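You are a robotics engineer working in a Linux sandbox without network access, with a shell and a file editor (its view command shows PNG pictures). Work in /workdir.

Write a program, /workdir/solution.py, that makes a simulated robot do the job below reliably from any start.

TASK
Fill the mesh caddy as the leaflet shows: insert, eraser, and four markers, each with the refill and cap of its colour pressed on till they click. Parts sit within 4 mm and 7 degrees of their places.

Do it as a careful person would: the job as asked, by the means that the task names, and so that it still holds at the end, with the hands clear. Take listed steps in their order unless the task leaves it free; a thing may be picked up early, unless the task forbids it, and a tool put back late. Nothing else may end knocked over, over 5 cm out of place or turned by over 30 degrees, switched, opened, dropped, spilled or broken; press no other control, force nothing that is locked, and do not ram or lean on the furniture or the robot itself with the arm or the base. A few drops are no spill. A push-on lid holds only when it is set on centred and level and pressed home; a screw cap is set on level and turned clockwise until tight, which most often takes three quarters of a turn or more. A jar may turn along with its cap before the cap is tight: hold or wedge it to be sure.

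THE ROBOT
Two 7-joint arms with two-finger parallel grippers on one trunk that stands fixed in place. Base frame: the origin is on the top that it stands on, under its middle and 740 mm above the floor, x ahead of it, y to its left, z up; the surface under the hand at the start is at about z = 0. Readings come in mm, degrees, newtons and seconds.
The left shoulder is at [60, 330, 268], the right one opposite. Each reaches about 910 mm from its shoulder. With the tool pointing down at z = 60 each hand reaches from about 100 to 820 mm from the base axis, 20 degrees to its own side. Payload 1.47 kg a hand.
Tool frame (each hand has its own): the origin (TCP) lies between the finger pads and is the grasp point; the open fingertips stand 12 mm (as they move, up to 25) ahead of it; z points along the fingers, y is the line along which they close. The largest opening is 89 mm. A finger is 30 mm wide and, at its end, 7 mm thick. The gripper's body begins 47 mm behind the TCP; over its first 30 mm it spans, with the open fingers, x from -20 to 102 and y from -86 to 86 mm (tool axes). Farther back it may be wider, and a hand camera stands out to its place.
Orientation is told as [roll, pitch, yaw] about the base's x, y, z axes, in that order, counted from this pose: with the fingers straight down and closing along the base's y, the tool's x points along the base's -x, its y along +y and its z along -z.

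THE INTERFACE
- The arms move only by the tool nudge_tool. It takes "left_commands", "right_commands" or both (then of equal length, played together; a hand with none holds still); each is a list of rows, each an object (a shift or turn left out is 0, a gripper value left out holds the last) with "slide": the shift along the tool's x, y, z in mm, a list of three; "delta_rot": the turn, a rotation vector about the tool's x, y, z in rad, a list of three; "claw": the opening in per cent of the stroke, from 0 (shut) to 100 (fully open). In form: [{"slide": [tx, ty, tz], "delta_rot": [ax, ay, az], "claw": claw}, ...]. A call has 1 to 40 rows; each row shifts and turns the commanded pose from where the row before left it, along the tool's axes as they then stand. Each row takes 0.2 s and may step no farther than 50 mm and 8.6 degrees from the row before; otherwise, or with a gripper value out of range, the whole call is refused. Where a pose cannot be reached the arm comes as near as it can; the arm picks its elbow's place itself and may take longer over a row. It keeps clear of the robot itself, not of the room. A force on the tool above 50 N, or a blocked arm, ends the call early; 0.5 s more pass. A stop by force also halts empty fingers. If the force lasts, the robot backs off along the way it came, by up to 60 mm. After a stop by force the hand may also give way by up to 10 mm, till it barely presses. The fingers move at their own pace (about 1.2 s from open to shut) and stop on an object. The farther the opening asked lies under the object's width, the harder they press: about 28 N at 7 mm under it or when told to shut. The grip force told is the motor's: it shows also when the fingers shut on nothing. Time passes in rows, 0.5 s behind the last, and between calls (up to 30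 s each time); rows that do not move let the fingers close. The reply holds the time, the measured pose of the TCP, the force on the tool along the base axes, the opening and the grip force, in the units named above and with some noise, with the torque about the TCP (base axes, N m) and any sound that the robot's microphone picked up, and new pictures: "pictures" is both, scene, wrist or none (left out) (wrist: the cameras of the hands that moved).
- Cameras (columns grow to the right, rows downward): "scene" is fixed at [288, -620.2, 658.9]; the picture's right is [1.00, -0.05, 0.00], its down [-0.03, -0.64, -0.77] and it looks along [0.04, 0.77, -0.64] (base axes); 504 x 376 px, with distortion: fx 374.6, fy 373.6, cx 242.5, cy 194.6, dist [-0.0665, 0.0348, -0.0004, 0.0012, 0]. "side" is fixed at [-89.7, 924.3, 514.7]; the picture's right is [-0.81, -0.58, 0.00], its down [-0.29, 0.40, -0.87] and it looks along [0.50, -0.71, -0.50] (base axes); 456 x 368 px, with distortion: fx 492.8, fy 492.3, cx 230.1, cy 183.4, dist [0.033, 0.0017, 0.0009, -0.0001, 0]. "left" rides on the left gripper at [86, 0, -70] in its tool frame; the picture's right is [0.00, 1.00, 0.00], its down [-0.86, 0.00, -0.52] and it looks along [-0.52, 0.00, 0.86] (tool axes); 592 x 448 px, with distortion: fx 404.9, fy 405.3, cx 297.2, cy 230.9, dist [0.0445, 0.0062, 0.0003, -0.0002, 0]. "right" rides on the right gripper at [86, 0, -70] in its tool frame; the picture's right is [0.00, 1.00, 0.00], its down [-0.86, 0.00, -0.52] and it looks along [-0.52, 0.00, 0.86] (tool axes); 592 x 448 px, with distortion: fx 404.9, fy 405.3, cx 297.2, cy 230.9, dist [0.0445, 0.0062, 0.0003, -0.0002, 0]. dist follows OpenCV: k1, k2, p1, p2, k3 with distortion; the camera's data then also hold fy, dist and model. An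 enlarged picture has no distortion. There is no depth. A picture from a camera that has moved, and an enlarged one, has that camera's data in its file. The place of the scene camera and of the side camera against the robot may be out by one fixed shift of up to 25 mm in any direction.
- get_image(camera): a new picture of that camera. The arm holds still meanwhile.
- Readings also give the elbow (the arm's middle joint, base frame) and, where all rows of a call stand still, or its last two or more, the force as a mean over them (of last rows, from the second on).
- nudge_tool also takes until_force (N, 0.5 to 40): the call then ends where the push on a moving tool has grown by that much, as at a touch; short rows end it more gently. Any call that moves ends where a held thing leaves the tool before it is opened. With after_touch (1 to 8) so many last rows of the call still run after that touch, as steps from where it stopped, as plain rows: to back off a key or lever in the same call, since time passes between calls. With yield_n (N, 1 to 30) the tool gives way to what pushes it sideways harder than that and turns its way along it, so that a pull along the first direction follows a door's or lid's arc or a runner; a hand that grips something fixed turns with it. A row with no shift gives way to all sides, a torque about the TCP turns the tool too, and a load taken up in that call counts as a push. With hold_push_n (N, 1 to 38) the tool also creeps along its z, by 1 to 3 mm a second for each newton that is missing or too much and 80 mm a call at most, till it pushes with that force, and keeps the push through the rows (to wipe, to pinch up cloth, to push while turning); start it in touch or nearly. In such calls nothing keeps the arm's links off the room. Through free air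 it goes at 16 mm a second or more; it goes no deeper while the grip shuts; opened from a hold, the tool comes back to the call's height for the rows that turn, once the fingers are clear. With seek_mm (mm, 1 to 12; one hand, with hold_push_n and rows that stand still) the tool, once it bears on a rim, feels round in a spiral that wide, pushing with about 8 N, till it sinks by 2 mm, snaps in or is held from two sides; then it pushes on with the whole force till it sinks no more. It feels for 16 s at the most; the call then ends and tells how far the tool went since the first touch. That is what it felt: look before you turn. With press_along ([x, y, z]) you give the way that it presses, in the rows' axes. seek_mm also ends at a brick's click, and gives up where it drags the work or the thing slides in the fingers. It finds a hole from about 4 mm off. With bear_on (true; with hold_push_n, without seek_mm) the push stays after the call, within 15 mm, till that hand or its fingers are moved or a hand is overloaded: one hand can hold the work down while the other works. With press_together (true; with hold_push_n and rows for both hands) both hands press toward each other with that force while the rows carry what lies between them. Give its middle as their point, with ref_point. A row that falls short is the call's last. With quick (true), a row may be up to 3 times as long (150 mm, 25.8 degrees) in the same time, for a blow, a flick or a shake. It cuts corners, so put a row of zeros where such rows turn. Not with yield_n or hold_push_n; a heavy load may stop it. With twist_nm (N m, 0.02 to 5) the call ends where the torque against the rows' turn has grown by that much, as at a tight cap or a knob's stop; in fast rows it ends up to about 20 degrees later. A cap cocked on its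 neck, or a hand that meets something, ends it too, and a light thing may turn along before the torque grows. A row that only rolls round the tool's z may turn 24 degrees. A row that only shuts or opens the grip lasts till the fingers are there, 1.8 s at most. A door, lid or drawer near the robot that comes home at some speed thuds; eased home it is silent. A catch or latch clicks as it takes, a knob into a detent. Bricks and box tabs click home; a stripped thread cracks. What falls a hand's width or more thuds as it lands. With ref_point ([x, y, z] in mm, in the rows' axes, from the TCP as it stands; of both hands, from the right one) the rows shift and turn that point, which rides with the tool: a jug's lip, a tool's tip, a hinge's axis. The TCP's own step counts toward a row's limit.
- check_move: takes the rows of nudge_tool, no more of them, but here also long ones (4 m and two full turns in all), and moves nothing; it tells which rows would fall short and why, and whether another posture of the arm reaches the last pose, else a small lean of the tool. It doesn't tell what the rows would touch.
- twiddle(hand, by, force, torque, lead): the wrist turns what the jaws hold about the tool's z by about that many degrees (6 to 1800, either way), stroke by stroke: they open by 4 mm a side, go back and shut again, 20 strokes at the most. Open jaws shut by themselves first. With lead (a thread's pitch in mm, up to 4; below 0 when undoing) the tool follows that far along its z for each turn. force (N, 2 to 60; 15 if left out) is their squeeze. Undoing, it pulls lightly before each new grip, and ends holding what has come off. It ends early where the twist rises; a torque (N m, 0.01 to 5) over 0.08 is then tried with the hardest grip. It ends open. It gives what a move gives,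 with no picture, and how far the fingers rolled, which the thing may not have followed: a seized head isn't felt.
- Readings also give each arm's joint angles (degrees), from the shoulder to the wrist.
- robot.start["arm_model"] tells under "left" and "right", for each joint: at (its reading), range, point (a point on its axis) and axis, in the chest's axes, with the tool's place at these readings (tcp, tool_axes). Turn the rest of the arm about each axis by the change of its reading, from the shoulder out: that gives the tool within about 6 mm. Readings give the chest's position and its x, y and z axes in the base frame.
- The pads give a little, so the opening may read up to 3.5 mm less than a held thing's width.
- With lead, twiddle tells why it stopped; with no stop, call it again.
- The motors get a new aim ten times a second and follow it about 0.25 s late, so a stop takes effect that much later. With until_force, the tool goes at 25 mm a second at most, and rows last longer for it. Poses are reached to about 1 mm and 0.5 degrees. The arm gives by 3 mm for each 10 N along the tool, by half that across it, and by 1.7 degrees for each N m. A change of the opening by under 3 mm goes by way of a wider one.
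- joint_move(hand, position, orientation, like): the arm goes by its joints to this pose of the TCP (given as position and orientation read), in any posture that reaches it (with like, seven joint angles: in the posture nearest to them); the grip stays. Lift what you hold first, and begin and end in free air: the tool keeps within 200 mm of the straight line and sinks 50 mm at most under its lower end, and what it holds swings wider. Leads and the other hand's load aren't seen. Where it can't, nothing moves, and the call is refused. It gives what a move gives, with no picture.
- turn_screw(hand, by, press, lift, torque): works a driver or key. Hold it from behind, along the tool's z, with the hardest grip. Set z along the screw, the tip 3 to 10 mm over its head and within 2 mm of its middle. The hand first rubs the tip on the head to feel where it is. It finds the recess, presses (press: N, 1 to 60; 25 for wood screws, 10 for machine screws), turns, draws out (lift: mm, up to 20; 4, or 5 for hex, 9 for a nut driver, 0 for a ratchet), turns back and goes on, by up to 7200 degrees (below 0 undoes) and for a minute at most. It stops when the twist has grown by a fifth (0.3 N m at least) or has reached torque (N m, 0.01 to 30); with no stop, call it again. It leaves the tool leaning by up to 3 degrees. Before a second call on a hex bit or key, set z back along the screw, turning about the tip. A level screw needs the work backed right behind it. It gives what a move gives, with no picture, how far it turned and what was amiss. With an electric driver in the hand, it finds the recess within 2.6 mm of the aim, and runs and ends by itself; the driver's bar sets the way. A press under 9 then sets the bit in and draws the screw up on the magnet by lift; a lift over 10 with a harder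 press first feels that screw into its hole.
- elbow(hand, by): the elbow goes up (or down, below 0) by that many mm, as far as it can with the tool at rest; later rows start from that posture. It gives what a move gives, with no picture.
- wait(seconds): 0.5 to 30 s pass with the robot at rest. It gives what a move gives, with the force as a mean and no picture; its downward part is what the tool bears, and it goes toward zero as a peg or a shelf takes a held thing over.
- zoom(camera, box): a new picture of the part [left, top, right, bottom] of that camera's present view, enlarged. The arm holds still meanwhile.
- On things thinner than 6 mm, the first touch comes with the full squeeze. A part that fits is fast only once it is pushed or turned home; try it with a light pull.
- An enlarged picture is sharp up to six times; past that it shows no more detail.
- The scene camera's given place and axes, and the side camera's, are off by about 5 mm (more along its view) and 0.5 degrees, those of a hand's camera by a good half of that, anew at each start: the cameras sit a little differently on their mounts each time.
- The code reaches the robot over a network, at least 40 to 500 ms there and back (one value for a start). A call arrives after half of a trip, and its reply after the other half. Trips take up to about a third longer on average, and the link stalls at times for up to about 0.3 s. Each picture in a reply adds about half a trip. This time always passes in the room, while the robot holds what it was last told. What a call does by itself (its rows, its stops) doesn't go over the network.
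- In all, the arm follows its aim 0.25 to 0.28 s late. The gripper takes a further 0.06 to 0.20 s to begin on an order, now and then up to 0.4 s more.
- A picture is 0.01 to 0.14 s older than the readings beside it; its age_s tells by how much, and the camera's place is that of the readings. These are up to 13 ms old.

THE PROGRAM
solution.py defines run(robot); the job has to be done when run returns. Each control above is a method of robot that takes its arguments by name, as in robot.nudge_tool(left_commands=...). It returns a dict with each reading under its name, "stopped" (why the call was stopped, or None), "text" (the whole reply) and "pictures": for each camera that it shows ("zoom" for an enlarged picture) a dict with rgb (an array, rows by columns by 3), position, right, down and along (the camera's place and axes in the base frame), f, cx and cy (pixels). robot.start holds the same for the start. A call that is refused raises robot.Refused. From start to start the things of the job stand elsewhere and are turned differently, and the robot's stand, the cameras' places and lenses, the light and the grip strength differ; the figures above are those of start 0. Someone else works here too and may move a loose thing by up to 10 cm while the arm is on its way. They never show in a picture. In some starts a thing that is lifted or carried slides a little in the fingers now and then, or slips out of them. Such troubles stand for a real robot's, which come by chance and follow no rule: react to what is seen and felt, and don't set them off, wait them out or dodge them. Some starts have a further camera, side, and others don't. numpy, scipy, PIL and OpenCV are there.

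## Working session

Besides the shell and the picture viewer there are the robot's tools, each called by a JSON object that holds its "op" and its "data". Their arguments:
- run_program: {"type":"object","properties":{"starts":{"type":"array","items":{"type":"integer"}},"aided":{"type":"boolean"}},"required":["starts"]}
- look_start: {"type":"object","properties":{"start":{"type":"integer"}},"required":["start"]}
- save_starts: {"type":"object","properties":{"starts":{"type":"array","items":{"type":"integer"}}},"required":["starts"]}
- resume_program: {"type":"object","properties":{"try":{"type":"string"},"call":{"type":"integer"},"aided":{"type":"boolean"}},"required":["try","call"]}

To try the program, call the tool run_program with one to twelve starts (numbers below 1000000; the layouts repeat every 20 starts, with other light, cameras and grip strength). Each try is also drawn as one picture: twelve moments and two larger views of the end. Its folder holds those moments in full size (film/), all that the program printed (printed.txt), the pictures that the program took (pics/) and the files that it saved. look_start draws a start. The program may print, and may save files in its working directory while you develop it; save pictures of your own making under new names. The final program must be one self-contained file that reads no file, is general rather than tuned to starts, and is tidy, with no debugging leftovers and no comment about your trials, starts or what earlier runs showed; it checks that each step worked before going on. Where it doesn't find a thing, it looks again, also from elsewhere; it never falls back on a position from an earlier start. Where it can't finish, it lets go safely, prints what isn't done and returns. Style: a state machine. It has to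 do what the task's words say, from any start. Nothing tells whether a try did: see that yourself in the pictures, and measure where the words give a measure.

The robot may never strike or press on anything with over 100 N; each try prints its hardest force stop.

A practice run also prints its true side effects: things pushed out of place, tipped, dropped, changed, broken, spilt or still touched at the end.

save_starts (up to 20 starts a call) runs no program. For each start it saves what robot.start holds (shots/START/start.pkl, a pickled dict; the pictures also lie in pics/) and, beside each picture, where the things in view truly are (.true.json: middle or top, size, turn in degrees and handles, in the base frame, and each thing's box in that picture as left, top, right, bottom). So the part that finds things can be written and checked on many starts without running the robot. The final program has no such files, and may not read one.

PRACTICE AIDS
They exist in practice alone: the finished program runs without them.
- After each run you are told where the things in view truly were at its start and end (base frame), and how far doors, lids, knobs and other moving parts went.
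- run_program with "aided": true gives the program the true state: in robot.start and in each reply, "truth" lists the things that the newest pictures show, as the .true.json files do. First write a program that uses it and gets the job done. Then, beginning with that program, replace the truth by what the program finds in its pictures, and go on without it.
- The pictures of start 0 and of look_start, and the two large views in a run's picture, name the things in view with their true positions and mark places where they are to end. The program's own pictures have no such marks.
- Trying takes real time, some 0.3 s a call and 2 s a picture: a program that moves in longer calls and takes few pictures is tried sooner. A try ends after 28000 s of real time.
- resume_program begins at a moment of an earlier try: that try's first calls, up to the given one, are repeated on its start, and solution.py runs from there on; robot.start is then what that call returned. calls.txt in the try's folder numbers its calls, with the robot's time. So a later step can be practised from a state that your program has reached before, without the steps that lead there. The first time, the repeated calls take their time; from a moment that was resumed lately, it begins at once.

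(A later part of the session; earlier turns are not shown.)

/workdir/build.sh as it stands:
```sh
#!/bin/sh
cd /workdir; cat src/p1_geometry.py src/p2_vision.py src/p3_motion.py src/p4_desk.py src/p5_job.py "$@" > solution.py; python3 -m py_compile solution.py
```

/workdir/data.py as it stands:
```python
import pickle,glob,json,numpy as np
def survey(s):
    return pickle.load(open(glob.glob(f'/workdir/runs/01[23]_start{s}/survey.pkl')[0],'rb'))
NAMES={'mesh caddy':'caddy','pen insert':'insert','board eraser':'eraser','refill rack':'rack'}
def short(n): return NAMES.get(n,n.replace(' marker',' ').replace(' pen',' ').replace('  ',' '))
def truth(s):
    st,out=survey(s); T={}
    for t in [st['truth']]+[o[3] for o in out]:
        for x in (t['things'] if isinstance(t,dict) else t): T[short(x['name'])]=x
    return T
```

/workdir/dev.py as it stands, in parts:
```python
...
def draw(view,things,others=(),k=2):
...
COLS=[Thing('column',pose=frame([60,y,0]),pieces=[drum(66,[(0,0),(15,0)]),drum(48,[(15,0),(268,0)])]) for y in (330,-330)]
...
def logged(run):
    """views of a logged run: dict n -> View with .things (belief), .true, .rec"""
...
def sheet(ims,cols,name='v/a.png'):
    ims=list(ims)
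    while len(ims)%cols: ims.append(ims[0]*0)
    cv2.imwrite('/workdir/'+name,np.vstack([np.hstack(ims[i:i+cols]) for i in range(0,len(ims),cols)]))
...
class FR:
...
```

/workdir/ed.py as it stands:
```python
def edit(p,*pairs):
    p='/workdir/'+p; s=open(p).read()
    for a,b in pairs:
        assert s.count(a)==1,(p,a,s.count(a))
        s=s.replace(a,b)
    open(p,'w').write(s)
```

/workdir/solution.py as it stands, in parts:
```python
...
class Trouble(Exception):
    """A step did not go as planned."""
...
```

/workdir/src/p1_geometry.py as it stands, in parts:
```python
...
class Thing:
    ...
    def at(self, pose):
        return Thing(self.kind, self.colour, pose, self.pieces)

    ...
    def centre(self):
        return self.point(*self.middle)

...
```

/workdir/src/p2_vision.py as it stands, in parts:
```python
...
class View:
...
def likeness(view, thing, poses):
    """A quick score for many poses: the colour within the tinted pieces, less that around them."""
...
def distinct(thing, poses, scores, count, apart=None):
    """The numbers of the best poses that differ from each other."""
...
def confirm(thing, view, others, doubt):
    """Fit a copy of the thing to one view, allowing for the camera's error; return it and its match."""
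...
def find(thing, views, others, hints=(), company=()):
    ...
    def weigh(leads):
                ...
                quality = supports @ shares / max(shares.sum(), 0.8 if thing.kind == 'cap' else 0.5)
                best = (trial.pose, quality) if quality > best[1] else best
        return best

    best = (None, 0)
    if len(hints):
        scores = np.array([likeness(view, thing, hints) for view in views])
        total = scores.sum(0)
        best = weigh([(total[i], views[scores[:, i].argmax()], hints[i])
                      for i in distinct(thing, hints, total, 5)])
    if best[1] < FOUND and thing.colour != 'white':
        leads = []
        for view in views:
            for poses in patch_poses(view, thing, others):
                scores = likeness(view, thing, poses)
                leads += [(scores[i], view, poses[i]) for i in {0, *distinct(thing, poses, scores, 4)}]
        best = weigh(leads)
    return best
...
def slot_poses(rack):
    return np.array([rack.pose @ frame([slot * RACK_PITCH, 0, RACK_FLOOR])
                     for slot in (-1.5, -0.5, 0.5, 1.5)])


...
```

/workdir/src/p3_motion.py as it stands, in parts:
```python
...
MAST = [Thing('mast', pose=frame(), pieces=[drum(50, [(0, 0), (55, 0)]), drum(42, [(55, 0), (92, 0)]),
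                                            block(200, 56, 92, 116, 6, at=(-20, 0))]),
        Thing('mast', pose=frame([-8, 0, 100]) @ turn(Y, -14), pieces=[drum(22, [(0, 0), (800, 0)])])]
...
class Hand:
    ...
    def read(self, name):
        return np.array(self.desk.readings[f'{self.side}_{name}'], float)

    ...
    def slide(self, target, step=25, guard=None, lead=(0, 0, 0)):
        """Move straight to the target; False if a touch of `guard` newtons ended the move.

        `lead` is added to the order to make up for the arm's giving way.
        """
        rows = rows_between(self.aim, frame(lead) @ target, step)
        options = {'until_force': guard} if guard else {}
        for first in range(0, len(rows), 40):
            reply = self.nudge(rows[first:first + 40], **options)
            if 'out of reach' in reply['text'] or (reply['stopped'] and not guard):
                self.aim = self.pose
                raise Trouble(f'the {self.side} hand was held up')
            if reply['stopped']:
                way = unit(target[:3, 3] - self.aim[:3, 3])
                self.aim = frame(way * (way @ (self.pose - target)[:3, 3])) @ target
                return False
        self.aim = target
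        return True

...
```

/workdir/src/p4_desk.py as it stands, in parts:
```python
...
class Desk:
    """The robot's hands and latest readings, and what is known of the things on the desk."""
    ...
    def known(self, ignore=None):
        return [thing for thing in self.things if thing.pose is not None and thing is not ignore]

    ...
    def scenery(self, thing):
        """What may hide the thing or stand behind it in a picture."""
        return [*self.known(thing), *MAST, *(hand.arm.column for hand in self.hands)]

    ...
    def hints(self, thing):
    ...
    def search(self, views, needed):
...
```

```bash
cd /workdir && grep -n "misses=[1-9]" runs/025_start33/log.txt runs/025_start1/log.txt | cut -c1-200; cat show.py dev.py
```

```text
runs/025_start33/log.txt:132:#295 t=574.7 r=576 lower green barrel left w=20.5 F=[0.3,0.3,0.3] over=57.5 misses=1
runs/025_start33/log.txt:138:#300 t=583.5 r=587 lower green barrel left w=20.5 F=[-0.3,0.2,-0.1] over=58.0 misses=2
runs/025_start33/log.txt:144:#307 t=594.0 r=597 lower green barrel left w=20.5 F=[1.0,0.1,-1.1] over=57.5 misses=3
runs/025_start33/log.txt:150:#312 t=602.4 r=607 lower green barrel left w=20.5 F=[-0.1,-0.1,0.2] over=57.8 misses=4
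runs/025_start33/log.txt:156:#319 t=613.8 r=620 lower green barrel left w=20.5 F=[0.0,0.8,0.1] over=58.7 misses=5
runs/025_start33/log.txt:162:#330 t=630.4 r=638 lower green barrel left w=20.5 F=[0.4,0.8,0.2] over=58.9 misses=6
runs/025_start33/log.txt:168:#341 t=646.8 r=654 lower green barrel left w=20.5 F=[-0.6,0.1,0.4] over=57.9 misses=7
runs/025_start33/log.txt:169:#343 t=656.9 r=664 release green barrel left w=20.5 F=[-0.9,-0.5,0.2] over=0.8 misses=7
runs/025_start1/log.txt:79:#217 t=328.7 r=365 lower red barrel left w=20.6 F=[0.0,0.0,-0.1] over=57.8 misses=1
runs/025_start1/log.txt:80:#219 t=338.0 r=377 release red barrel left w=20.6 F=[2.1,1.2,0.7] over=-0.3 misses=1
runs/025_start1/log.txt:133:#326 t=507.5 r=549 lower green barrel left w=20.5 F=[0.1,0.2,-0.2] over=57.6 misses=1
runs/025_start1/log.txt:139:#332 t=514.8 r=558 lower green barrel left w=20.5 F=[0.1,-0.2,0.3] over=58.3 misses=2
runs/025_start1/log.txt:145:#341 t=524.5 r=569 lower green barrel left w=20.5 F=[-0.9,-0.2,0.2] over=57.5 misses=3
runs/025_start1/log.txt:146:#343 t=533.6 r=579 release green barrel left w=20.5 F=[0.6,0.0,-0.8] over=1.4 misses=3
exec(open('/workdir/dev.py').read())
V=logged(sys.argv[1]); ims=[]; k=1 if len(sys.argv)>3 else 2
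for n in map(int,sys.argv[2:]):
    v=V[n]; im=draw(v,list(v.things.values())+([v.load] if v.load else []),MAST+COLS,k=k); cv2.putText(im,str(n),(5,20),0,.7,(255,255,255),2); ims.append(im)
sheet(ims,min(2,len(ims)))
import sys,time,pickle; sys.path.insert(0,'/workdir')
from data import *
import cv2
for _f in ('p1_geometry','p2_vision','p3_motion','p4_desk','p5_job'): exec(compile(open(f'/workdir/src/{_f}.py').read(),f'/workdir/src/{_f}.py','exec'))
class FH:
    def __init__(s,side): s.side=side; s.mount=np.eye(4); s.opening=88.8; s.calibrated=False; s.load=None
def load_views(s):
    st,out=survey(s); H={k:FH(k) for k in ('left','right')}
    return [View(o[2],H[o[0]]) for o in out],H,st
def true_thing(n,t):
    kind=n.split()[-1]; col={'caddy':'black','insert':'black','eraser':'yellow','rack':'white','leaflet':'white'}.get(kind,n.split()[0])
    th=Thing(kind,col); c=np.array(t['centre'])
    if kind=='leaflet':
        th.pose=frame([c[0],c[1],0])@turn(Z,t['yaw'])@frame([0,-96.5,6])@turn(X,LT); return th
    R=turn(Z,t['yaw'])@turn(X,t['tilt'])
    th.pose=frame(c)@R@frame(-th.middle); return th
def draw(view,things,others=(),k=2):
    im=cv2.resize(np.clip(view.rgb[...,::-1]*140,0,255).astype(np.uint8),None,fx=k,fy=k,interpolation=cv2.INTER_CUBIC)
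    al=[t for t in list(things)+list(others) if t.pose is not None]
    for t in things:
        if t.pose is None: continue
        o=view.outline(t,[x for x in al if x is not t])
        if len(o.points)==0: continue
        px=view.project(apply(t.pose,o.points)); e,f=view.edges(t,o,3)
        for p,q,ff in zip(px,e,f):
            ok=ff and np.linalg.norm(p-q)<1.5
            cv2.circle(im,tuple(((p+.5)*k*16-8).astype(int)),12,(0,255,0) if ok else (0,0,255),-1,cv2.LINE_AA,4)
    for pc in view.fingers.pieces:
        h=cv2.convexHull((view.project(apply(view.fingers.pose,pc.vertices))*k).astype(np.int32)); cv2.polylines(im,[h],True,(255,255,0),1)
    return im
COLS=[Thing('column',pose=frame([60,y,0]),pieces=[drum(66,[(0,0),(15,0)]),drum(48,[(15,0),(268,0)])]) for y in (330,-330)]
LT=60
def crop(view,th,others,px=300,k=None):
    p=view.project(apply(th.pose,th.vertices)); c=(p.min(0)+p.max(0))/2; r=np.ptp(p,axis=0).max()/2+12
    k=px/(2*r); im=draw(view,[th],others,k=k)
    return cv2.getRectSubPix(im,(px,px),tuple(map(float,(c+.5)*k)))
import glob
KIND=lambda n:(n.split()[-1],{'caddy':'black','insert':'black','eraser':'yellow','rack':'white','leaflet':'white'}.get(n,n.split()[0]))
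def logged(run):
    """views of a logged run: dict n -> View with .things (belief), .true, .rec"""
    out={}
    for r in pickle.load(open(glob.glob(f'/workdir/runs/{run}/views.pkl')[0],'rb')):
        h=FH(r['side']); h.mount=r['mount']; h.opening=r['opening']; h.calibrated=not np.allclose(h.mount,np.eye(4))
        if r['load']: h.load=Thing(*KIND(r['load'])); h.hold=r['hold']
        P=r['reported']; rgb=cv2.imdecode(r['png'],1)
        v=View(dict(position=P[:3,3],right=P[:3,0],down=P[:3,1],along=P[:3,2],f=r['focal'],cx=r['centre'][0],cy=r['centre'][1],rgb=rgb),h)
        v.rgb=rgb.astype(np.float32)/120; v.rec=r
        v.things={n:Thing(*KIND(n),p) for n,p in r['things'].items()}
        v.true={n:true_thing(n,t) for n,t in r['truth'].items() if 'box' not in n}
        out[r['n']]=v
    return out
def sheet(ims,cols,name='v/a.png'):
    ims=list(ims)
    while len(ims)%cols: ims.append(ims[0]*0)
    cv2.imwrite('/workdir/'+name,np.vstack([np.hstack(ims[i:i+cols]) for i in range(0,len(ims),cols)]))
exec(open('/workdir/src/x_snap.py').read())
class FR:
    class Refused(Exception): pass
def snap_job(run,call,state=None):
    start,snaps,_=pickle.load(open(glob.glob(f'/workdir/runs/{run}/snaps.pkl')[0],'rb'))
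    snap=[s for s in snaps if s['call']==call and state in (None,s['state'])][0]
    r=FR(); r.start={**start,**snap['readings']}; job=Job(r); _restore(job,snap); return job
```

```bash
cd /workdir && sed -n 112,172p runs/025_start33/log.txt | cut -c1-190; python3 show.py 025_start41 64 65
```

```text
#252 t=492.6 r=494 approach green barrel left w=30.7 F=[0.6,0.0,-0.5]
    v47 refine green barrel [0.91,1.00] [179.0,232.9,10.3] ERR[1.0,-0.1,0.3] tilt 90.0/90
#262 t=517.6 r=510 grip green barrel left w=30.9 F=[-0.4,-0.7,-0.3]
    settle [-0.2,-0.4,0.6]
#267 t=527.4 r=516 lift green barrel left w=20.5 F=[-0.8,0.7,0.4] lean=-60
#269 t=531.7 r=521 carry green barrel left w=20.5 F=[-0.5,-0.2,-0.1]
    v48 hold 0.30 change [-0.2,-0.1,-0.1] before ERR[0.9,0.8,-0.2] tilt 0.3/4 after ERR[0.9,0.7,0.0] tilt 0.4/4
    v48 refine insert [0.00,0.00] [230.0,-88.4,30.0] ERR[0.0,0.6,0.0] yaw 0.1 tilt 0
    v49 hold 0.15 change [-0.1,-0.0,-0.1] before ERR[1.4,0.4,-0.2] tilt 0.1/3 after ERR[1.4,0.4,-0.1] tilt 0.2/3
    v49 refine insert [0.00,0.00] [230.0,-88.4,30.0] ERR[0.0,0.6,0.0] yaw 0.1 tilt 0
#277 t=548.8 r=546 align green barrel left w=20.5 F=[-0.8,0.4,0.4] lean=-60
    v50 hold 0.11 change [-0.0,-0.0,-0.1] before ERR[0.7,0.4,0.1] tilt 0.2/3 after ERR[0.7,0.3,0.2] tilt 0.2/3
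    v50 refine insert [0.82,0.54] [231.2,-89.2,30.0] ERR[1.2,-0.2,0.0] yaw 0.2 tilt 0
    settle [-0.3,-0.8,-0.4]
#286 t=560.7 r=560 lower green barrel left w=20.5 F=[-0.3,0.2,-0.7] over=58.4 misses=0
    #287 nudge_tool t=564.2 stopped=stopped in row 13 (left hand): the force on the tool changed by as much as was asked; the commanded pose now l heard=None
#288 t=565.5 r=565 align green barrel left w=20.5 F=[-1.4,-1.0,0.2] lean=-60
    v51 hold 0.06 change [0.0,-0.0,-0.0] before ERR[1.2,0.5,0.1] tilt 0.2/3 after ERR[1.2,0.5,0.1] tilt 0.3/3
    v51 refine insert [0.82,0.58] [231.2,-88.8,30.0] ERR[1.2,0.2,0.0] yaw 0.2 tilt 0
    settle [0.2,0.3,0.5]
#295 t=574.7 r=576 lower green barrel left w=20.5 F=[0.3,0.3,0.3] over=57.5 misses=1
    #296 nudge_tool t=578.2 stopped=stopped in row 13 (left hand): the force on the tool changed by as much as was asked; the commanded pose now l heard=None
#297 t=579.6 r=581 align green barrel left w=20.5 F=[-0.1,-0.3,-0.4] lean=-60
    v52 hold 0.04 change [0.0,-0.0,-0.0] before ERR[0.5,1.0,-0.3] tilt 0.3/3 after ERR[0.5,1.0,-0.3] tilt 0.3/3
    v52 refine insert [0.85,0.58] [231.1,-89.1,30.0] ERR[1.1,-0.1,0.0] yaw 0.2 tilt 0
    settle [0.1,-0.2,-0.0]
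#300 t=583.5 r=587 lower green barrel left w=20.5 F=[-0.3,0.2,-0.1] over=58.0 misses=2
    #301 nudge_tool t=586.2 stopped=stopped in row 9 (left hand): the force on the tool changed by as much as was asked; the commanded pose now li heard=None
#302 t=587.5 r=590 align green barrel left w=20.5 F=[0.2,0.1,0.6] lean=-60
    v53 hold 0.04 change [0.0,-0.0,-0.0] before ERR[1.3,0.8,-0.0] tilt 0.3/3 after ERR[1.3,0.8,0.0] tilt 0.3/3
    v53 refine insert [0.90,0.57] [231.3,-89.4,30.0] ERR[1.3,-0.4,0.0] yaw 0.2 tilt 0
    settle [0.3,-0.1,0.5]
#307 t=594.0 r=597 lower green barrel left w=20.5 F=[1.0,0.1,-1.1] over=57.5 misses=3
    #308 nudge_tool t=597.1 stopped=stopped in row 11 (left hand): the force on the tool changed by as much as was asked; the commanded pose now l heard=None
#309 t=598.5 r=602 align green barrel left w=20.5 F=[0.6,-0.1,-0.1] lean=-60
    v54 hold 0.05 change [0.0,-0.0,-0.0] before ERR[1.4,0.8,-0.0] tilt 0.5/3 after ERR[1.4,0.8,-0.0] tilt 0.5/3
    v54 refine insert [0.81,0.55] [231.4,-88.6,30.0] ERR[1.4,0.4,-0.0] yaw 0.3 tilt 0
    settle [0.3,-0.1,0.2]
#312 t=602.4 r=607 lower green barrel left w=20.5 F=[-0.1,-0.1,0.2] over=57.8 misses=4
    #313 nudge_tool t=605.6 stopped=stopped in row 12 (left hand): the force on the tool changed by as much as was asked; the commanded pose now l heard=None
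#314 t=607.0 r=612 align green barrel left w=20.5 F=[0.0,0.2,0.1] lean=-60
    v55 hold 0.04 change [0.0,-0.0,-0.0] before ERR[0.8,0.5,0.1] tilt 0.5/3 after ERR[0.8,0.5,0.1] tilt 0.5/3
    v55 refine insert [0.95,0.60] [230.0,-89.5,30.0] ERR[1.0,0.5,-0.0] yaw 0.3 tilt 0
    settle [-0.2,-0.2,-0.7]
#319 t=613.8 r=620 lower green barrel left w=20.5 F=[0.0,0.8,0.1] over=58.7 misses=5
    #320 nudge_tool t=617.1 stopped=stopped in row 12 (left hand): the force on the tool changed by as much as was asked; the commanded pose now l heard=None
#321 t=618.5 r=625 align green barrel left w=20.5 F=[0.0,0.1,-0.5] lean=-60
    v56 hold 0.04 change [0.0,-0.0,-0.0] before ERR[0.7,0.2,0.4] tilt 0.2/3 after ERR[0.7,0.2,0.4] tilt 0.1/3
    v56 refine insert [0.83,0.56] [229.9,-89.9,30.0] ERR[0.9,0.1,-0.0] yaw 0.4 tilt 0
    settle [-0.1,-0.6,-0.9]
#330 t=630.4 r=638 lower green barrel left w=20.5 F=[0.4,0.8,0.2] over=58.9 misses=6
    #331 nudge_tool t=633.4 stopped=stopped in row 10 (left hand): the force on the tool changed by as much as was asked; the commanded pose now l heard=None
#332 t=634.8 r=642 align green barrel left w=20.5 F=[-0.7,0.3,-0.2] lean=-60
    v57 hold 0.06 change [0.0,-0.0,-0.0] before ERR[1.1,1.0,0.5] tilt 0.1/3 after ERR[1.0,1.0,0.5] tilt 0.1/3
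    v57 refine insert [0.83,0.57] [230.1,-89.6,30.0] ERR[1.1,0.4,-0.0] yaw 0.5 tilt 0
    settle [0.1,-0.3,0.1]
#341 t=646.8 r=654 lower green barrel left w=20.5 F=[-0.6,0.1,0.4] over=57.9 misses=7
#343 t=656.9 r=664 release green barrel left w=20.5 F=[-0.9,-0.5,0.2] over=0.8 misses=7
#345 t=661.4 r=667 inspect green barrel left w=30.8 F=[0.1,-0.4,-0.4]
    v58 refine green barrel [0.99,0.55] [186.3,-57.5,51.4] ERR[1.3,0.5,-0.6] tilt 0.6/0
#349 t=666.9 r=671 choose green barrel left w=30.8 F=[-0.4,0.3,0.4]
```

View /workdir/v/a.png

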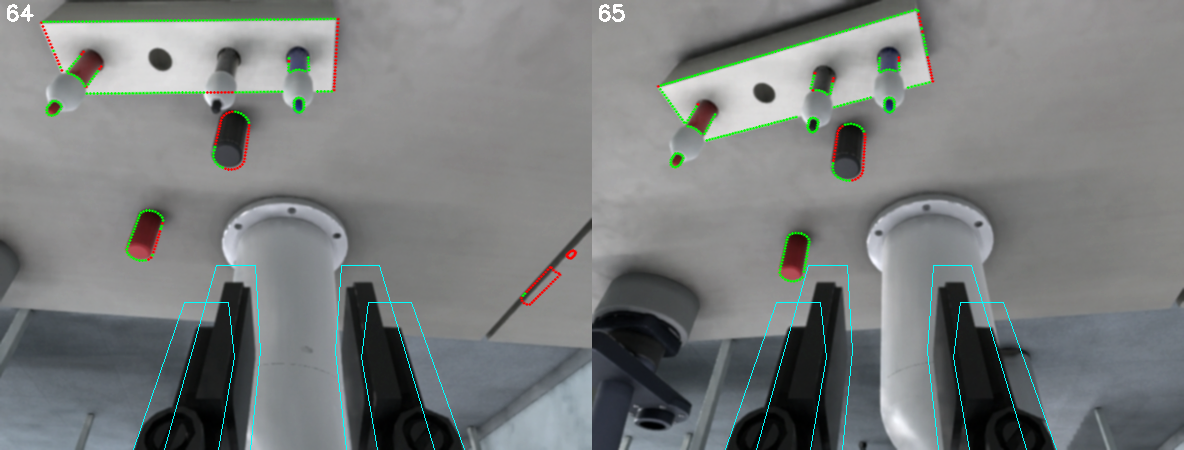

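```bash
cd /workdir && sed -n 1,14p runs/025_start41/log.txt | cut -c1-190; cat > t15.py <<'E'
exec(open('/workdir/dev.py').read())
run_=sys.argv[1]; n=int(sys.argv[2])
V=logged(run_); views=[V[k] for k in range(1,n+1)]
start,snaps,_=pickle.load(open(f'/workdir/runs/{run_}/snaps.pkl','rb')); r=FR(); r.start={**start,**snaps[0]['readings']}; d=Desk(r)
_find=find
def find(t,*a):
    p,q=_find(t,*a); print(t.name,round(float(q),2),None if p is None else t.at(p).centre.round()); return p,q
d.search(views,0.72)
t=d.refills[0]; t.pose=None
for p in slot_poses(d.rack):
    print(p[:3,3].round(),[tuple(np.round(confirm(t.at(p),v,d.scenery(t),10)[1],2).tolist()) for v in views])
ims=[draw(v,d.known(),MAST+COLS,k=1) for v in views]; sheet(ims,3)
E
python3 t15.py 025_start41 6
```

```text
#1 t=1.4 r=1 survey 
    search 6 unknown ['black refill']
    #26 ODD joint_move 18.3s from [70.0,-48.0,2.0,143.0,-19.0,79.0,74.0] like [73.0,-65.0,0.0,149.0,-11.0,92.0,72.0] got [69.0,-65.0,2.0,150.0,-10.0,91.0,69.0]
    search 10 unknown []
#40 t=74.1 r=107 choose 
#40 t=74.1 r=108 calibrate insert right w=88.7 F=[0.0,-0.8,0.6]
    #41 ODD joint_move 6.5s from [-71.0,-60.0,-2.0,149.0,14.0,91.0,-71.0] like [-90.0,-10.0,0.0,110.0,0.0,80.0,-64.0] got [-86.0,-10.0,-4.0,110.0,-1.0,80.0,-64.0]
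    v16 review moved rack ERR[-1.6,4.2,0.0] yaw 0.1 tilt 0 -> ERR[0.3,-0.6,0.0] yaw 0.2 tilt 0
    v16 review moved caddy ERR[-2.2,2.3,0.7] yaw 0.0 tilt 0 -> ERR[0.4,-3.3,0.7] yaw 1.1 tilt 0
    mount right [-0.49,-1.23,0.95,-0.08,0.06,-0.02] ERR[-0.4,0.0,-0.0] yaw -0.4 tilt 0
#73 t=128.4 r=151 choose insert right w=88.7 F=[0.1,0.0,0.9]
#73 t=128.4 r=153 measure insert right w=88.7 F=[0.1,0.0,0.9]
    v17 review moved caddy ERR[0.4,-3.3,0.7] yaw 1.1 tilt 0 -> ERR[-0.6,0.0,0.7] yaw 0.2 tilt 0
    v19 refine caddy [0.91,1.00] [360.4,-16.3,22.7] ERR[-0.6,-0.3,0.7] yaw 0.1 tilt 0
leaflet 1.0 [603. -25. 111.]
caddy 0.92 [359. -15.  23.]
insert 1.0 [ 374. -241.   26.]
eraser 0.99 [170. 402.  16.]
black cap 1.0 [ 191. -275.   22.]
red cap 1.0 [  76. -197.   22.]
blue cap 1.0 [170.  13.  22.]
green cap 1.0 [ 388. -445.   22.]
black barrel 0.81 [265. 209.  10.]
red barrel 0.97 [324. 339.  10.]
blue barrel 0.91 [207. 140.  10.]
green barrel 0.96 [397. 190.  10.]
red refill 0.95 [ 246. -191.   51.]
rack 0.93 [ 254. -249.   18.]
green refill 0.93 [ 252. -232.   51.]
blue refill 0.87 [ 264. -317.   51.]
black refill 0.54 [166. 372.   7.]
black refill 0.54 [166. 372.   7.]
[ 246. -186.    4.] [(0, 0), (0, 0), (0, 0), (0, 0), (0.0, 0.52), (0.0, 0.67)]
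[ 251. -228.    4.] [(0, 0), (0, 0), (0, 0), (0, 0), (0.08, 0.35), (0.21, 0.66)]
[ 257. -270.    4.] [(0, 0), (0, 0), (0, 0), (0, 0), (0.96, 0.64), (0.96, 0.63)]
[ 263. -311.    4.] [(0, 0), (0, 0), (0, 0), (0.0, 0.28), (0, 0), (0.2, 0.64)]
```

View /workdir/v/a.png

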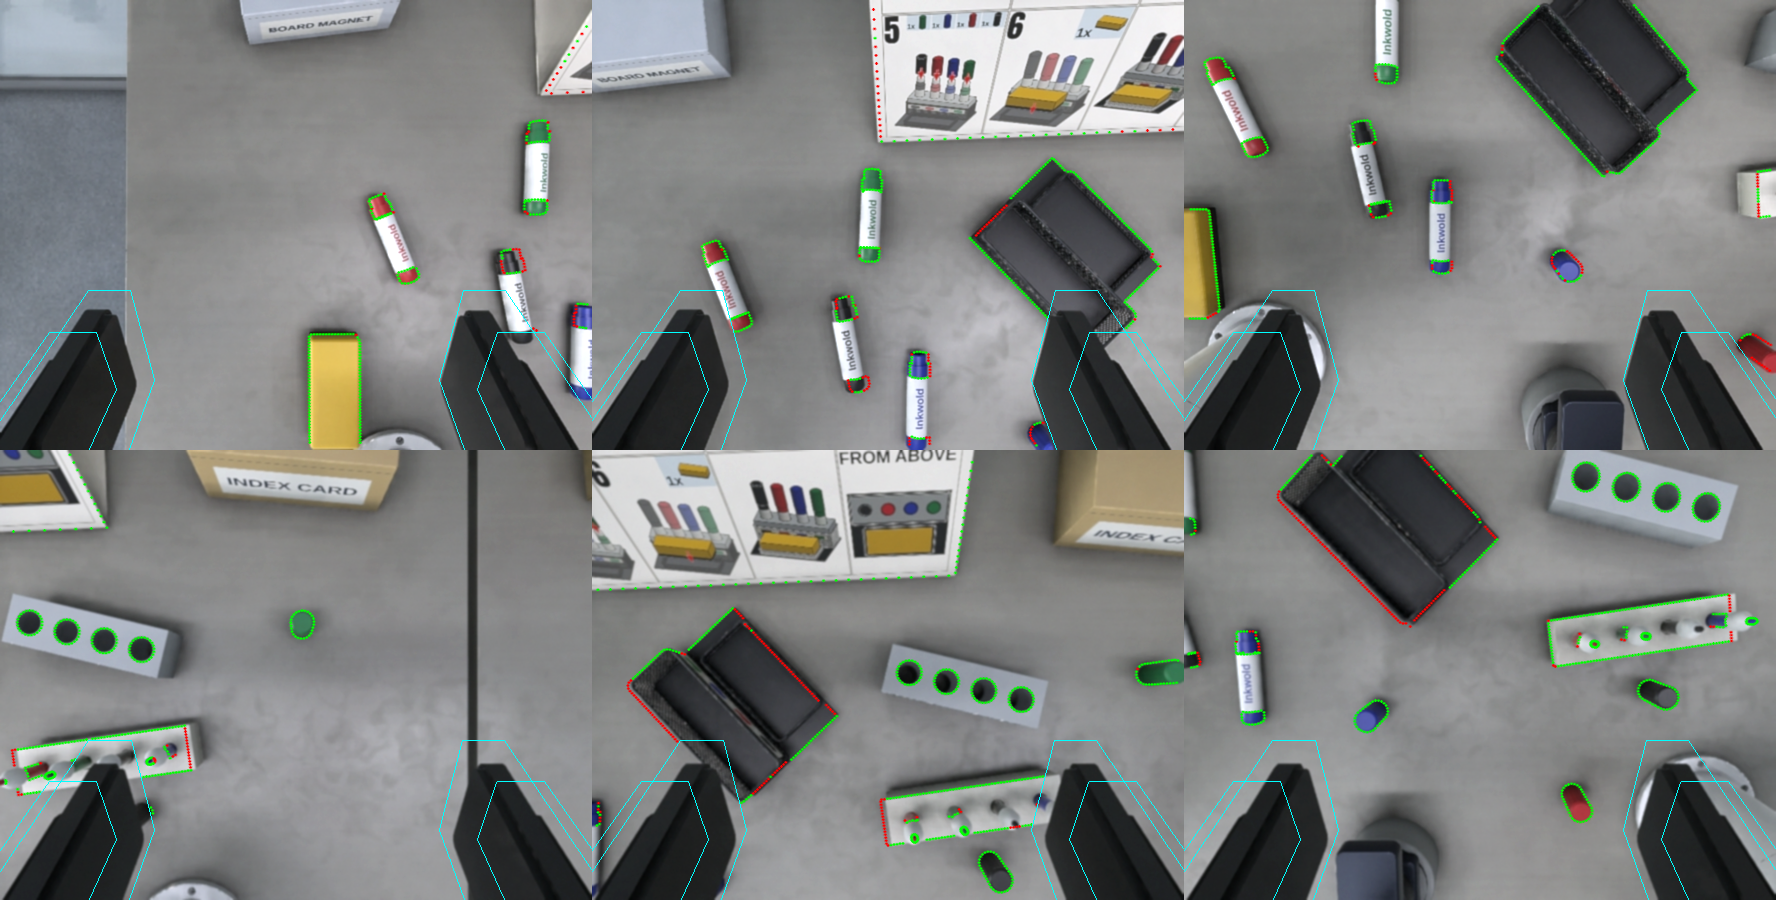

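```bash
cd /workdir && cat >> t15.py <<'E'
print(np.round([likeness(v,t,slot_poses(d.rack)) for v in views],2))
E
python3 t15.py 025_start41 6 | tail -6
python3 - <<'E'
from ed import edit
edit('src/p2_vision.py',("""        best = weigh([(total[i], views[scores[:, i].argmax()], hints[i])
                      for i in distinct(thing, hints, total, 5)])""","""        best = weigh([(total[i], views[number], hints[i]) for i in distinct(thing, hints, total, 5)
                      for number in np.argsort(-scores[:, i])[:3]])"""))
E
python3 t15.py 025_start41 6 | grep black
export OMP_NUM_THREADS=1; (timeout 560 python3 t13.py 0 025 024 > /tmp/a0.txt 2>&1 & timeout 560 python3 t13.py 1 025 024 > /tmp/a1.txt 2>&1; wait); cat /tmp/a0.txt /tmp/a1.txt
```

```text
[[ 0.    0.    0.    0.  ]
 [ 0.    0.    0.    0.  ]
 [-0.05  0.    0.    0.  ]
 [ 0.01  0.03  0.25  0.02]
 [-0.12 -0.12 -0.13  0.06]
 [-0.08 -0.04  0.01 -0.12]]
black cap 1.0 [ 191. -275.   22.]
black barrel 0.81 [265. 209.  10.]
black refill 0.96 [ 258. -275.   51.]
025_start36 ['black cap MISSING', 'red refill MISSING']
[(0.0, 'rack', '025_start36'), (0.34, 'red refill', '025_start36'), (0.34, 'red refill', '025_start36'), (0.4, 'black cap', '025_start36'), (0.5, 'black cap', '025_start36'), (0.68, 'black barrel', '025_start34'), (0.7, 'black refill', '025_start34'), (0.78, 'green barrel', '025_start34'), (0.81, 'black barrel', '025_start41'), (0.81, 'leaflet', '024_start23'), (0.82, 'caddy', '025_start34'), (0.83, 'black barrel', '024_start29'), (0.83, 'blue refill', '024_start23'), (0.83, 'red barrel', '025_start34')]
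12 runs 10.2 s each
024_start20 ['black refill WRONG 392']
[(0.61, 'leaflet', '024_start22'), (0.61, 'red cap', '024_start31'), (0.62, 'black barrel', '024_start31'), (0.69, 'black refill', '024_start20'), (0.75, 'black barrel', '024_start26'), (0.75, 'leaflet', '025_start5'), (0.78, 'black barrel', '025_start37'), (0.79, 'leaflet', '025_start37'), (0.8, 'blue refill', '024_start28'), (0.82, 'black barrel', '025_start39'), (0.83, 'black barrel', '024_start20'), (0.83, 'black barrel', '024_start22'), (0.84, 'black barrel', '025_start5'), (0.84, 'caddy', '025_start37')]
12 runs 9.5 s each
```

```bash
cd /workdir && python3 t15.py 024_start20 6 | tail -22
```

```text
blue cap 0.99 [ 389. -270.   22.]
green cap 1.0 [123.  37.  22.]
black barrel 0.83 [357. 315.  10.]
red barrel 0.97 [302. 461.  10.]
blue barrel 0.98 [291. 238.  10.]
green barrel 0.85 [265. 380.  10.]
red refill 0.96 [443. -60.  51.]
rack 0.98 [ 448. -126.   18.]
green refill 0.9 [ 447. -101.   51.]
blue refill 0.92 [ 453. -188.   51.]
black refill 0.69 [ 351. -521.    7.]
black refill 0.69 [ 351. -521.    7.]
[442. -63.   4.] [(0, 0), (0.0, 0.32), (0, 0), (0, 0), (0.09, 0.68), (0, 0)]
[ 446. -105.    4.] [(0, 0), (0, 0), (0, 0), (0, 0), (0.1, 0.65), (0, 0)]
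[ 449. -146.    4.] [(0, 0), (0, 0), (0, 0), (0, 0), (0.85, 0.67), (0, 0)]
[ 453. -188.    4.] [(0, 0), (0, 0), (0, 0), (0.12, 0.31), (0.0, 0.7), (0, 0)]
[[ 0.    0.    0.    0.  ]
 [-0.04  0.01 -0.03  0.  ]
 [ 0.    0.    0.    0.  ]
 [ 0.    0.   -0.03 -0.06]
 [-0.06  0.03 -0.04 -0.02]
 [ 0.    0.    0.    0.  ]]
```

View /workdir/v/a.png

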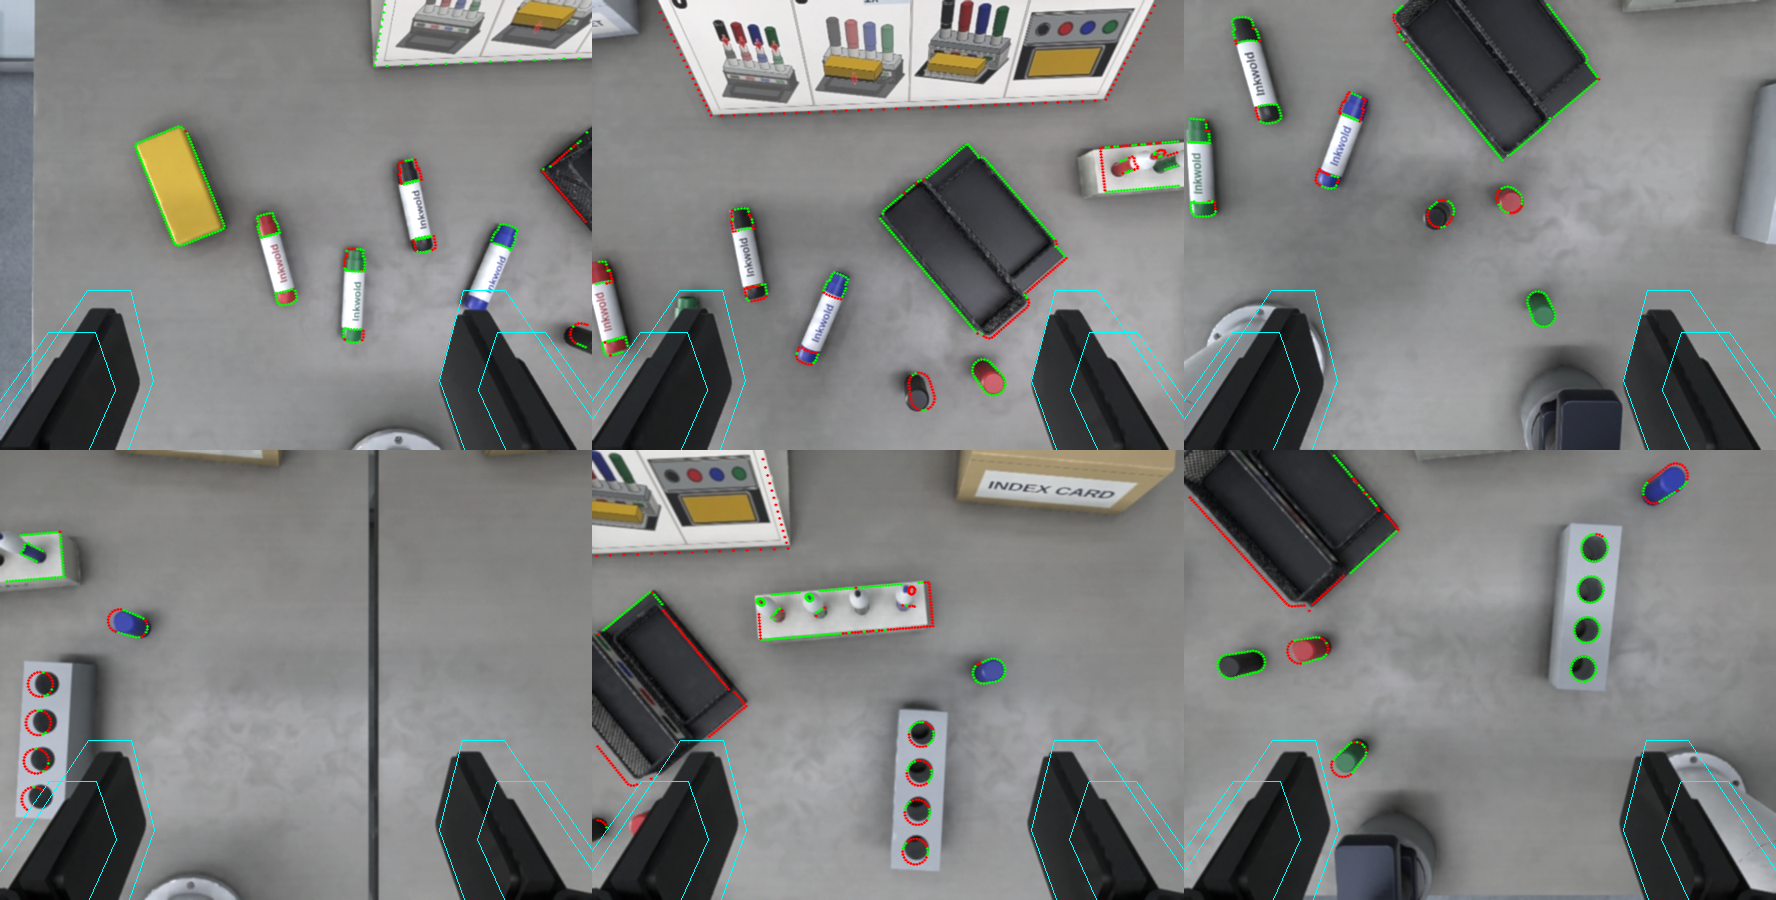

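```bash
cd /workdir && python3 - <<'E'
from ed import edit
edit('src/p2_vision.py',("""        best = weigh([(total[i], views[number], hints[i]) for i in distinct(thing, hints, total, 5)
                      for number in np.argsort(-scores[:, i])[:3]])""","""        best = weigh([(total[i], view, hints[i]) for i in distinct(thing, hints, total, 5)
                      for view, score in zip(views, scores[:, i]) if score])"""))
E
export OMP_NUM_THREADS=1; (timeout 570 python3 t13.py 0 025 024 022 020 > /tmp/a0.txt 2>&1 & timeout 570 python3 t13.py 1 025 024 022 020 > /tmp/a1.txt 2>&1; wait); cat /tmp/a0.txt /tmp/a1.txt
```

```text
025_start36 ['black cap MISSING', 'red refill MISSING']
[(0.0, 'rack', '025_start36'), (0.34, 'red refill', '025_start36'), (0.34, 'red refill', '025_start36'), (0.4, 'black cap', '025_start36'), (0.5, 'black cap', '025_start36'), (0.61, 'red cap', '020_start11'), (0.66, 'blue refill', '022_start19'), (0.68, 'black barrel', '025_start34'), (0.7, 'black refill', '025_start34'), (0.73, 'black barrel', '022_start19'), (0.78, 'green barrel', '025_start34'), (0.79, 'green barrel', '022_start19'), (0.81, 'black barrel', '022_start3'), (0.81, 'black barrel', '025_start41')]
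24 runs 10.3 s each
022_start16 ['black cap WRONG 237']
[(0.61, 'leaflet', '024_start22'), (0.61, 'red cap', '024_start31'), (0.62, 'black barrel', '024_start31'), (0.62, 'black cap', '022_start16'), (0.72, 'green refill', '020_start0'), (0.75, 'black barrel', '024_start26'), (0.75, 'green cap', '022_start14'), (0.75, 'leaflet', '025_start5'), (0.78, 'black barrel', '025_start37'), (0.78, 'leaflet', '020_start4'), (0.79, 'leaflet', '025_start37'), (0.8, 'blue refill', '020_start12'), (0.8, 'blue refill', '024_start28'), (0.82, 'black barrel', '022_start18')]
23 runs 9.8 s each
```

```bash
cd /workdir && python3 - <<'E'
from ed import edit
edit('src/p3_motion.py',("raise Trouble(f'the {self.side} hand was held up')","raise Trouble(f'a move of the {self.side} hand ended early')"))
E
./build.sh && awk 'length>112{print FILENAME": "FNR": "length}' src/p*.py; python3 -m pyflakes solution.py 2>&1 | head; python3 - <<'E'
import ast,re,collections
src=open('/workdir/solution.py').read(); t=ast.parse(src)
names=collections.Counter(re.findall(r'[A-Za-z_]\w*',src))
defs=set()
for n in ast.walk(t):
    if isinstance(n,(ast.FunctionDef,ast.ClassDef)): defs.add(n.name)
    elif isinstance(n,ast.Name) and isinstance(n.ctx,ast.Store): defs.add(n.id)
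    elif isinstance(n,ast.Attribute) and isinstance(n.ctx,ast.Store): defs.add(n.attr)
    elif isinstance(n,ast.arg): defs.add(n.arg)
print([d for d in defs if names[d]<2])
# unused locals / args
for f in ast.walk(t):
    if isinstance(f,ast.FunctionDef):
        st={n.id for n in ast.walk(f) if isinstance(n,ast.Name) and isinstance(n.ctx,ast.Store)}|{a.arg for a in f.args.args}
        ld={n.id for n in ast.walk(f) if isinstance(n,ast.Name) and isinstance(n.ctx,ast.Load)}
        u=st-ld-{'_','self'}
        if u: print(f.name,u)
loads={n.attr for n in ast.walk(t) if isinstance(n,ast.Attribute) and isinstance(n.ctx,ast.Load)}
print({n.attr for n in ast.walk(t) if isinstance(n,ast.Attribute) and isinstance(n.ctx,ast.Store)}-loads)
print(len(src.splitlines()),len(src))
E
sed -n 95,112p src/p2_vision.py
```

```text
src/p3_motion.py: 202: 114
src/p3_motion.py: 236: 119
src/p4_desk.py: 19: 115
src/p4_desk.py: 129: 117
src/p5_job.py: 245: 118
python3.13: No module named pyflakes
['WRIST', 'angle_between', 'UPPER_ARM']
set()
1778 87747
                for piece in thing.pieces:
                    pieces.append((thing, piece))
                    depths.append(piece.entry((origin - thing.pose[:3, 3]) @ turned, rays @ turned))
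        return pieces, np.reshape(depths, (len(pieces), len(pixels)))

    def rim(self, thing, piece):
        """Points on the contour of a piece, in its own frame, and its normals in the picture."""
        pixels = self.project(apply(thing.pose, piece.vertices))
        hull = cv2.convexHull(pixels.astype(np.float32), returnPoints=False)[:, 0]
        hull = np.r_[hull, hull[0]]
        sides = np.diff(pixels[hull], axis=0)
        arc = np.r_[0, np.cumsum(np.linalg.norm(sides, axis=1))]
        marks = np.linspace(0, arc[-1], int(np.clip(arc[-1] / 3, 16, 200)), endpoint=False)
        points = np.transpose([np.interp(marks, arc, column) for column in piece.vertices[hull].T])
        tangents = unit(sides[np.minimum(np.searchsorted(arc, marks, 'right'), len(sides)) - 1])
        return points, tangents[:, ::-1] * [1, -1]

    def outline(self, thing, others):
```

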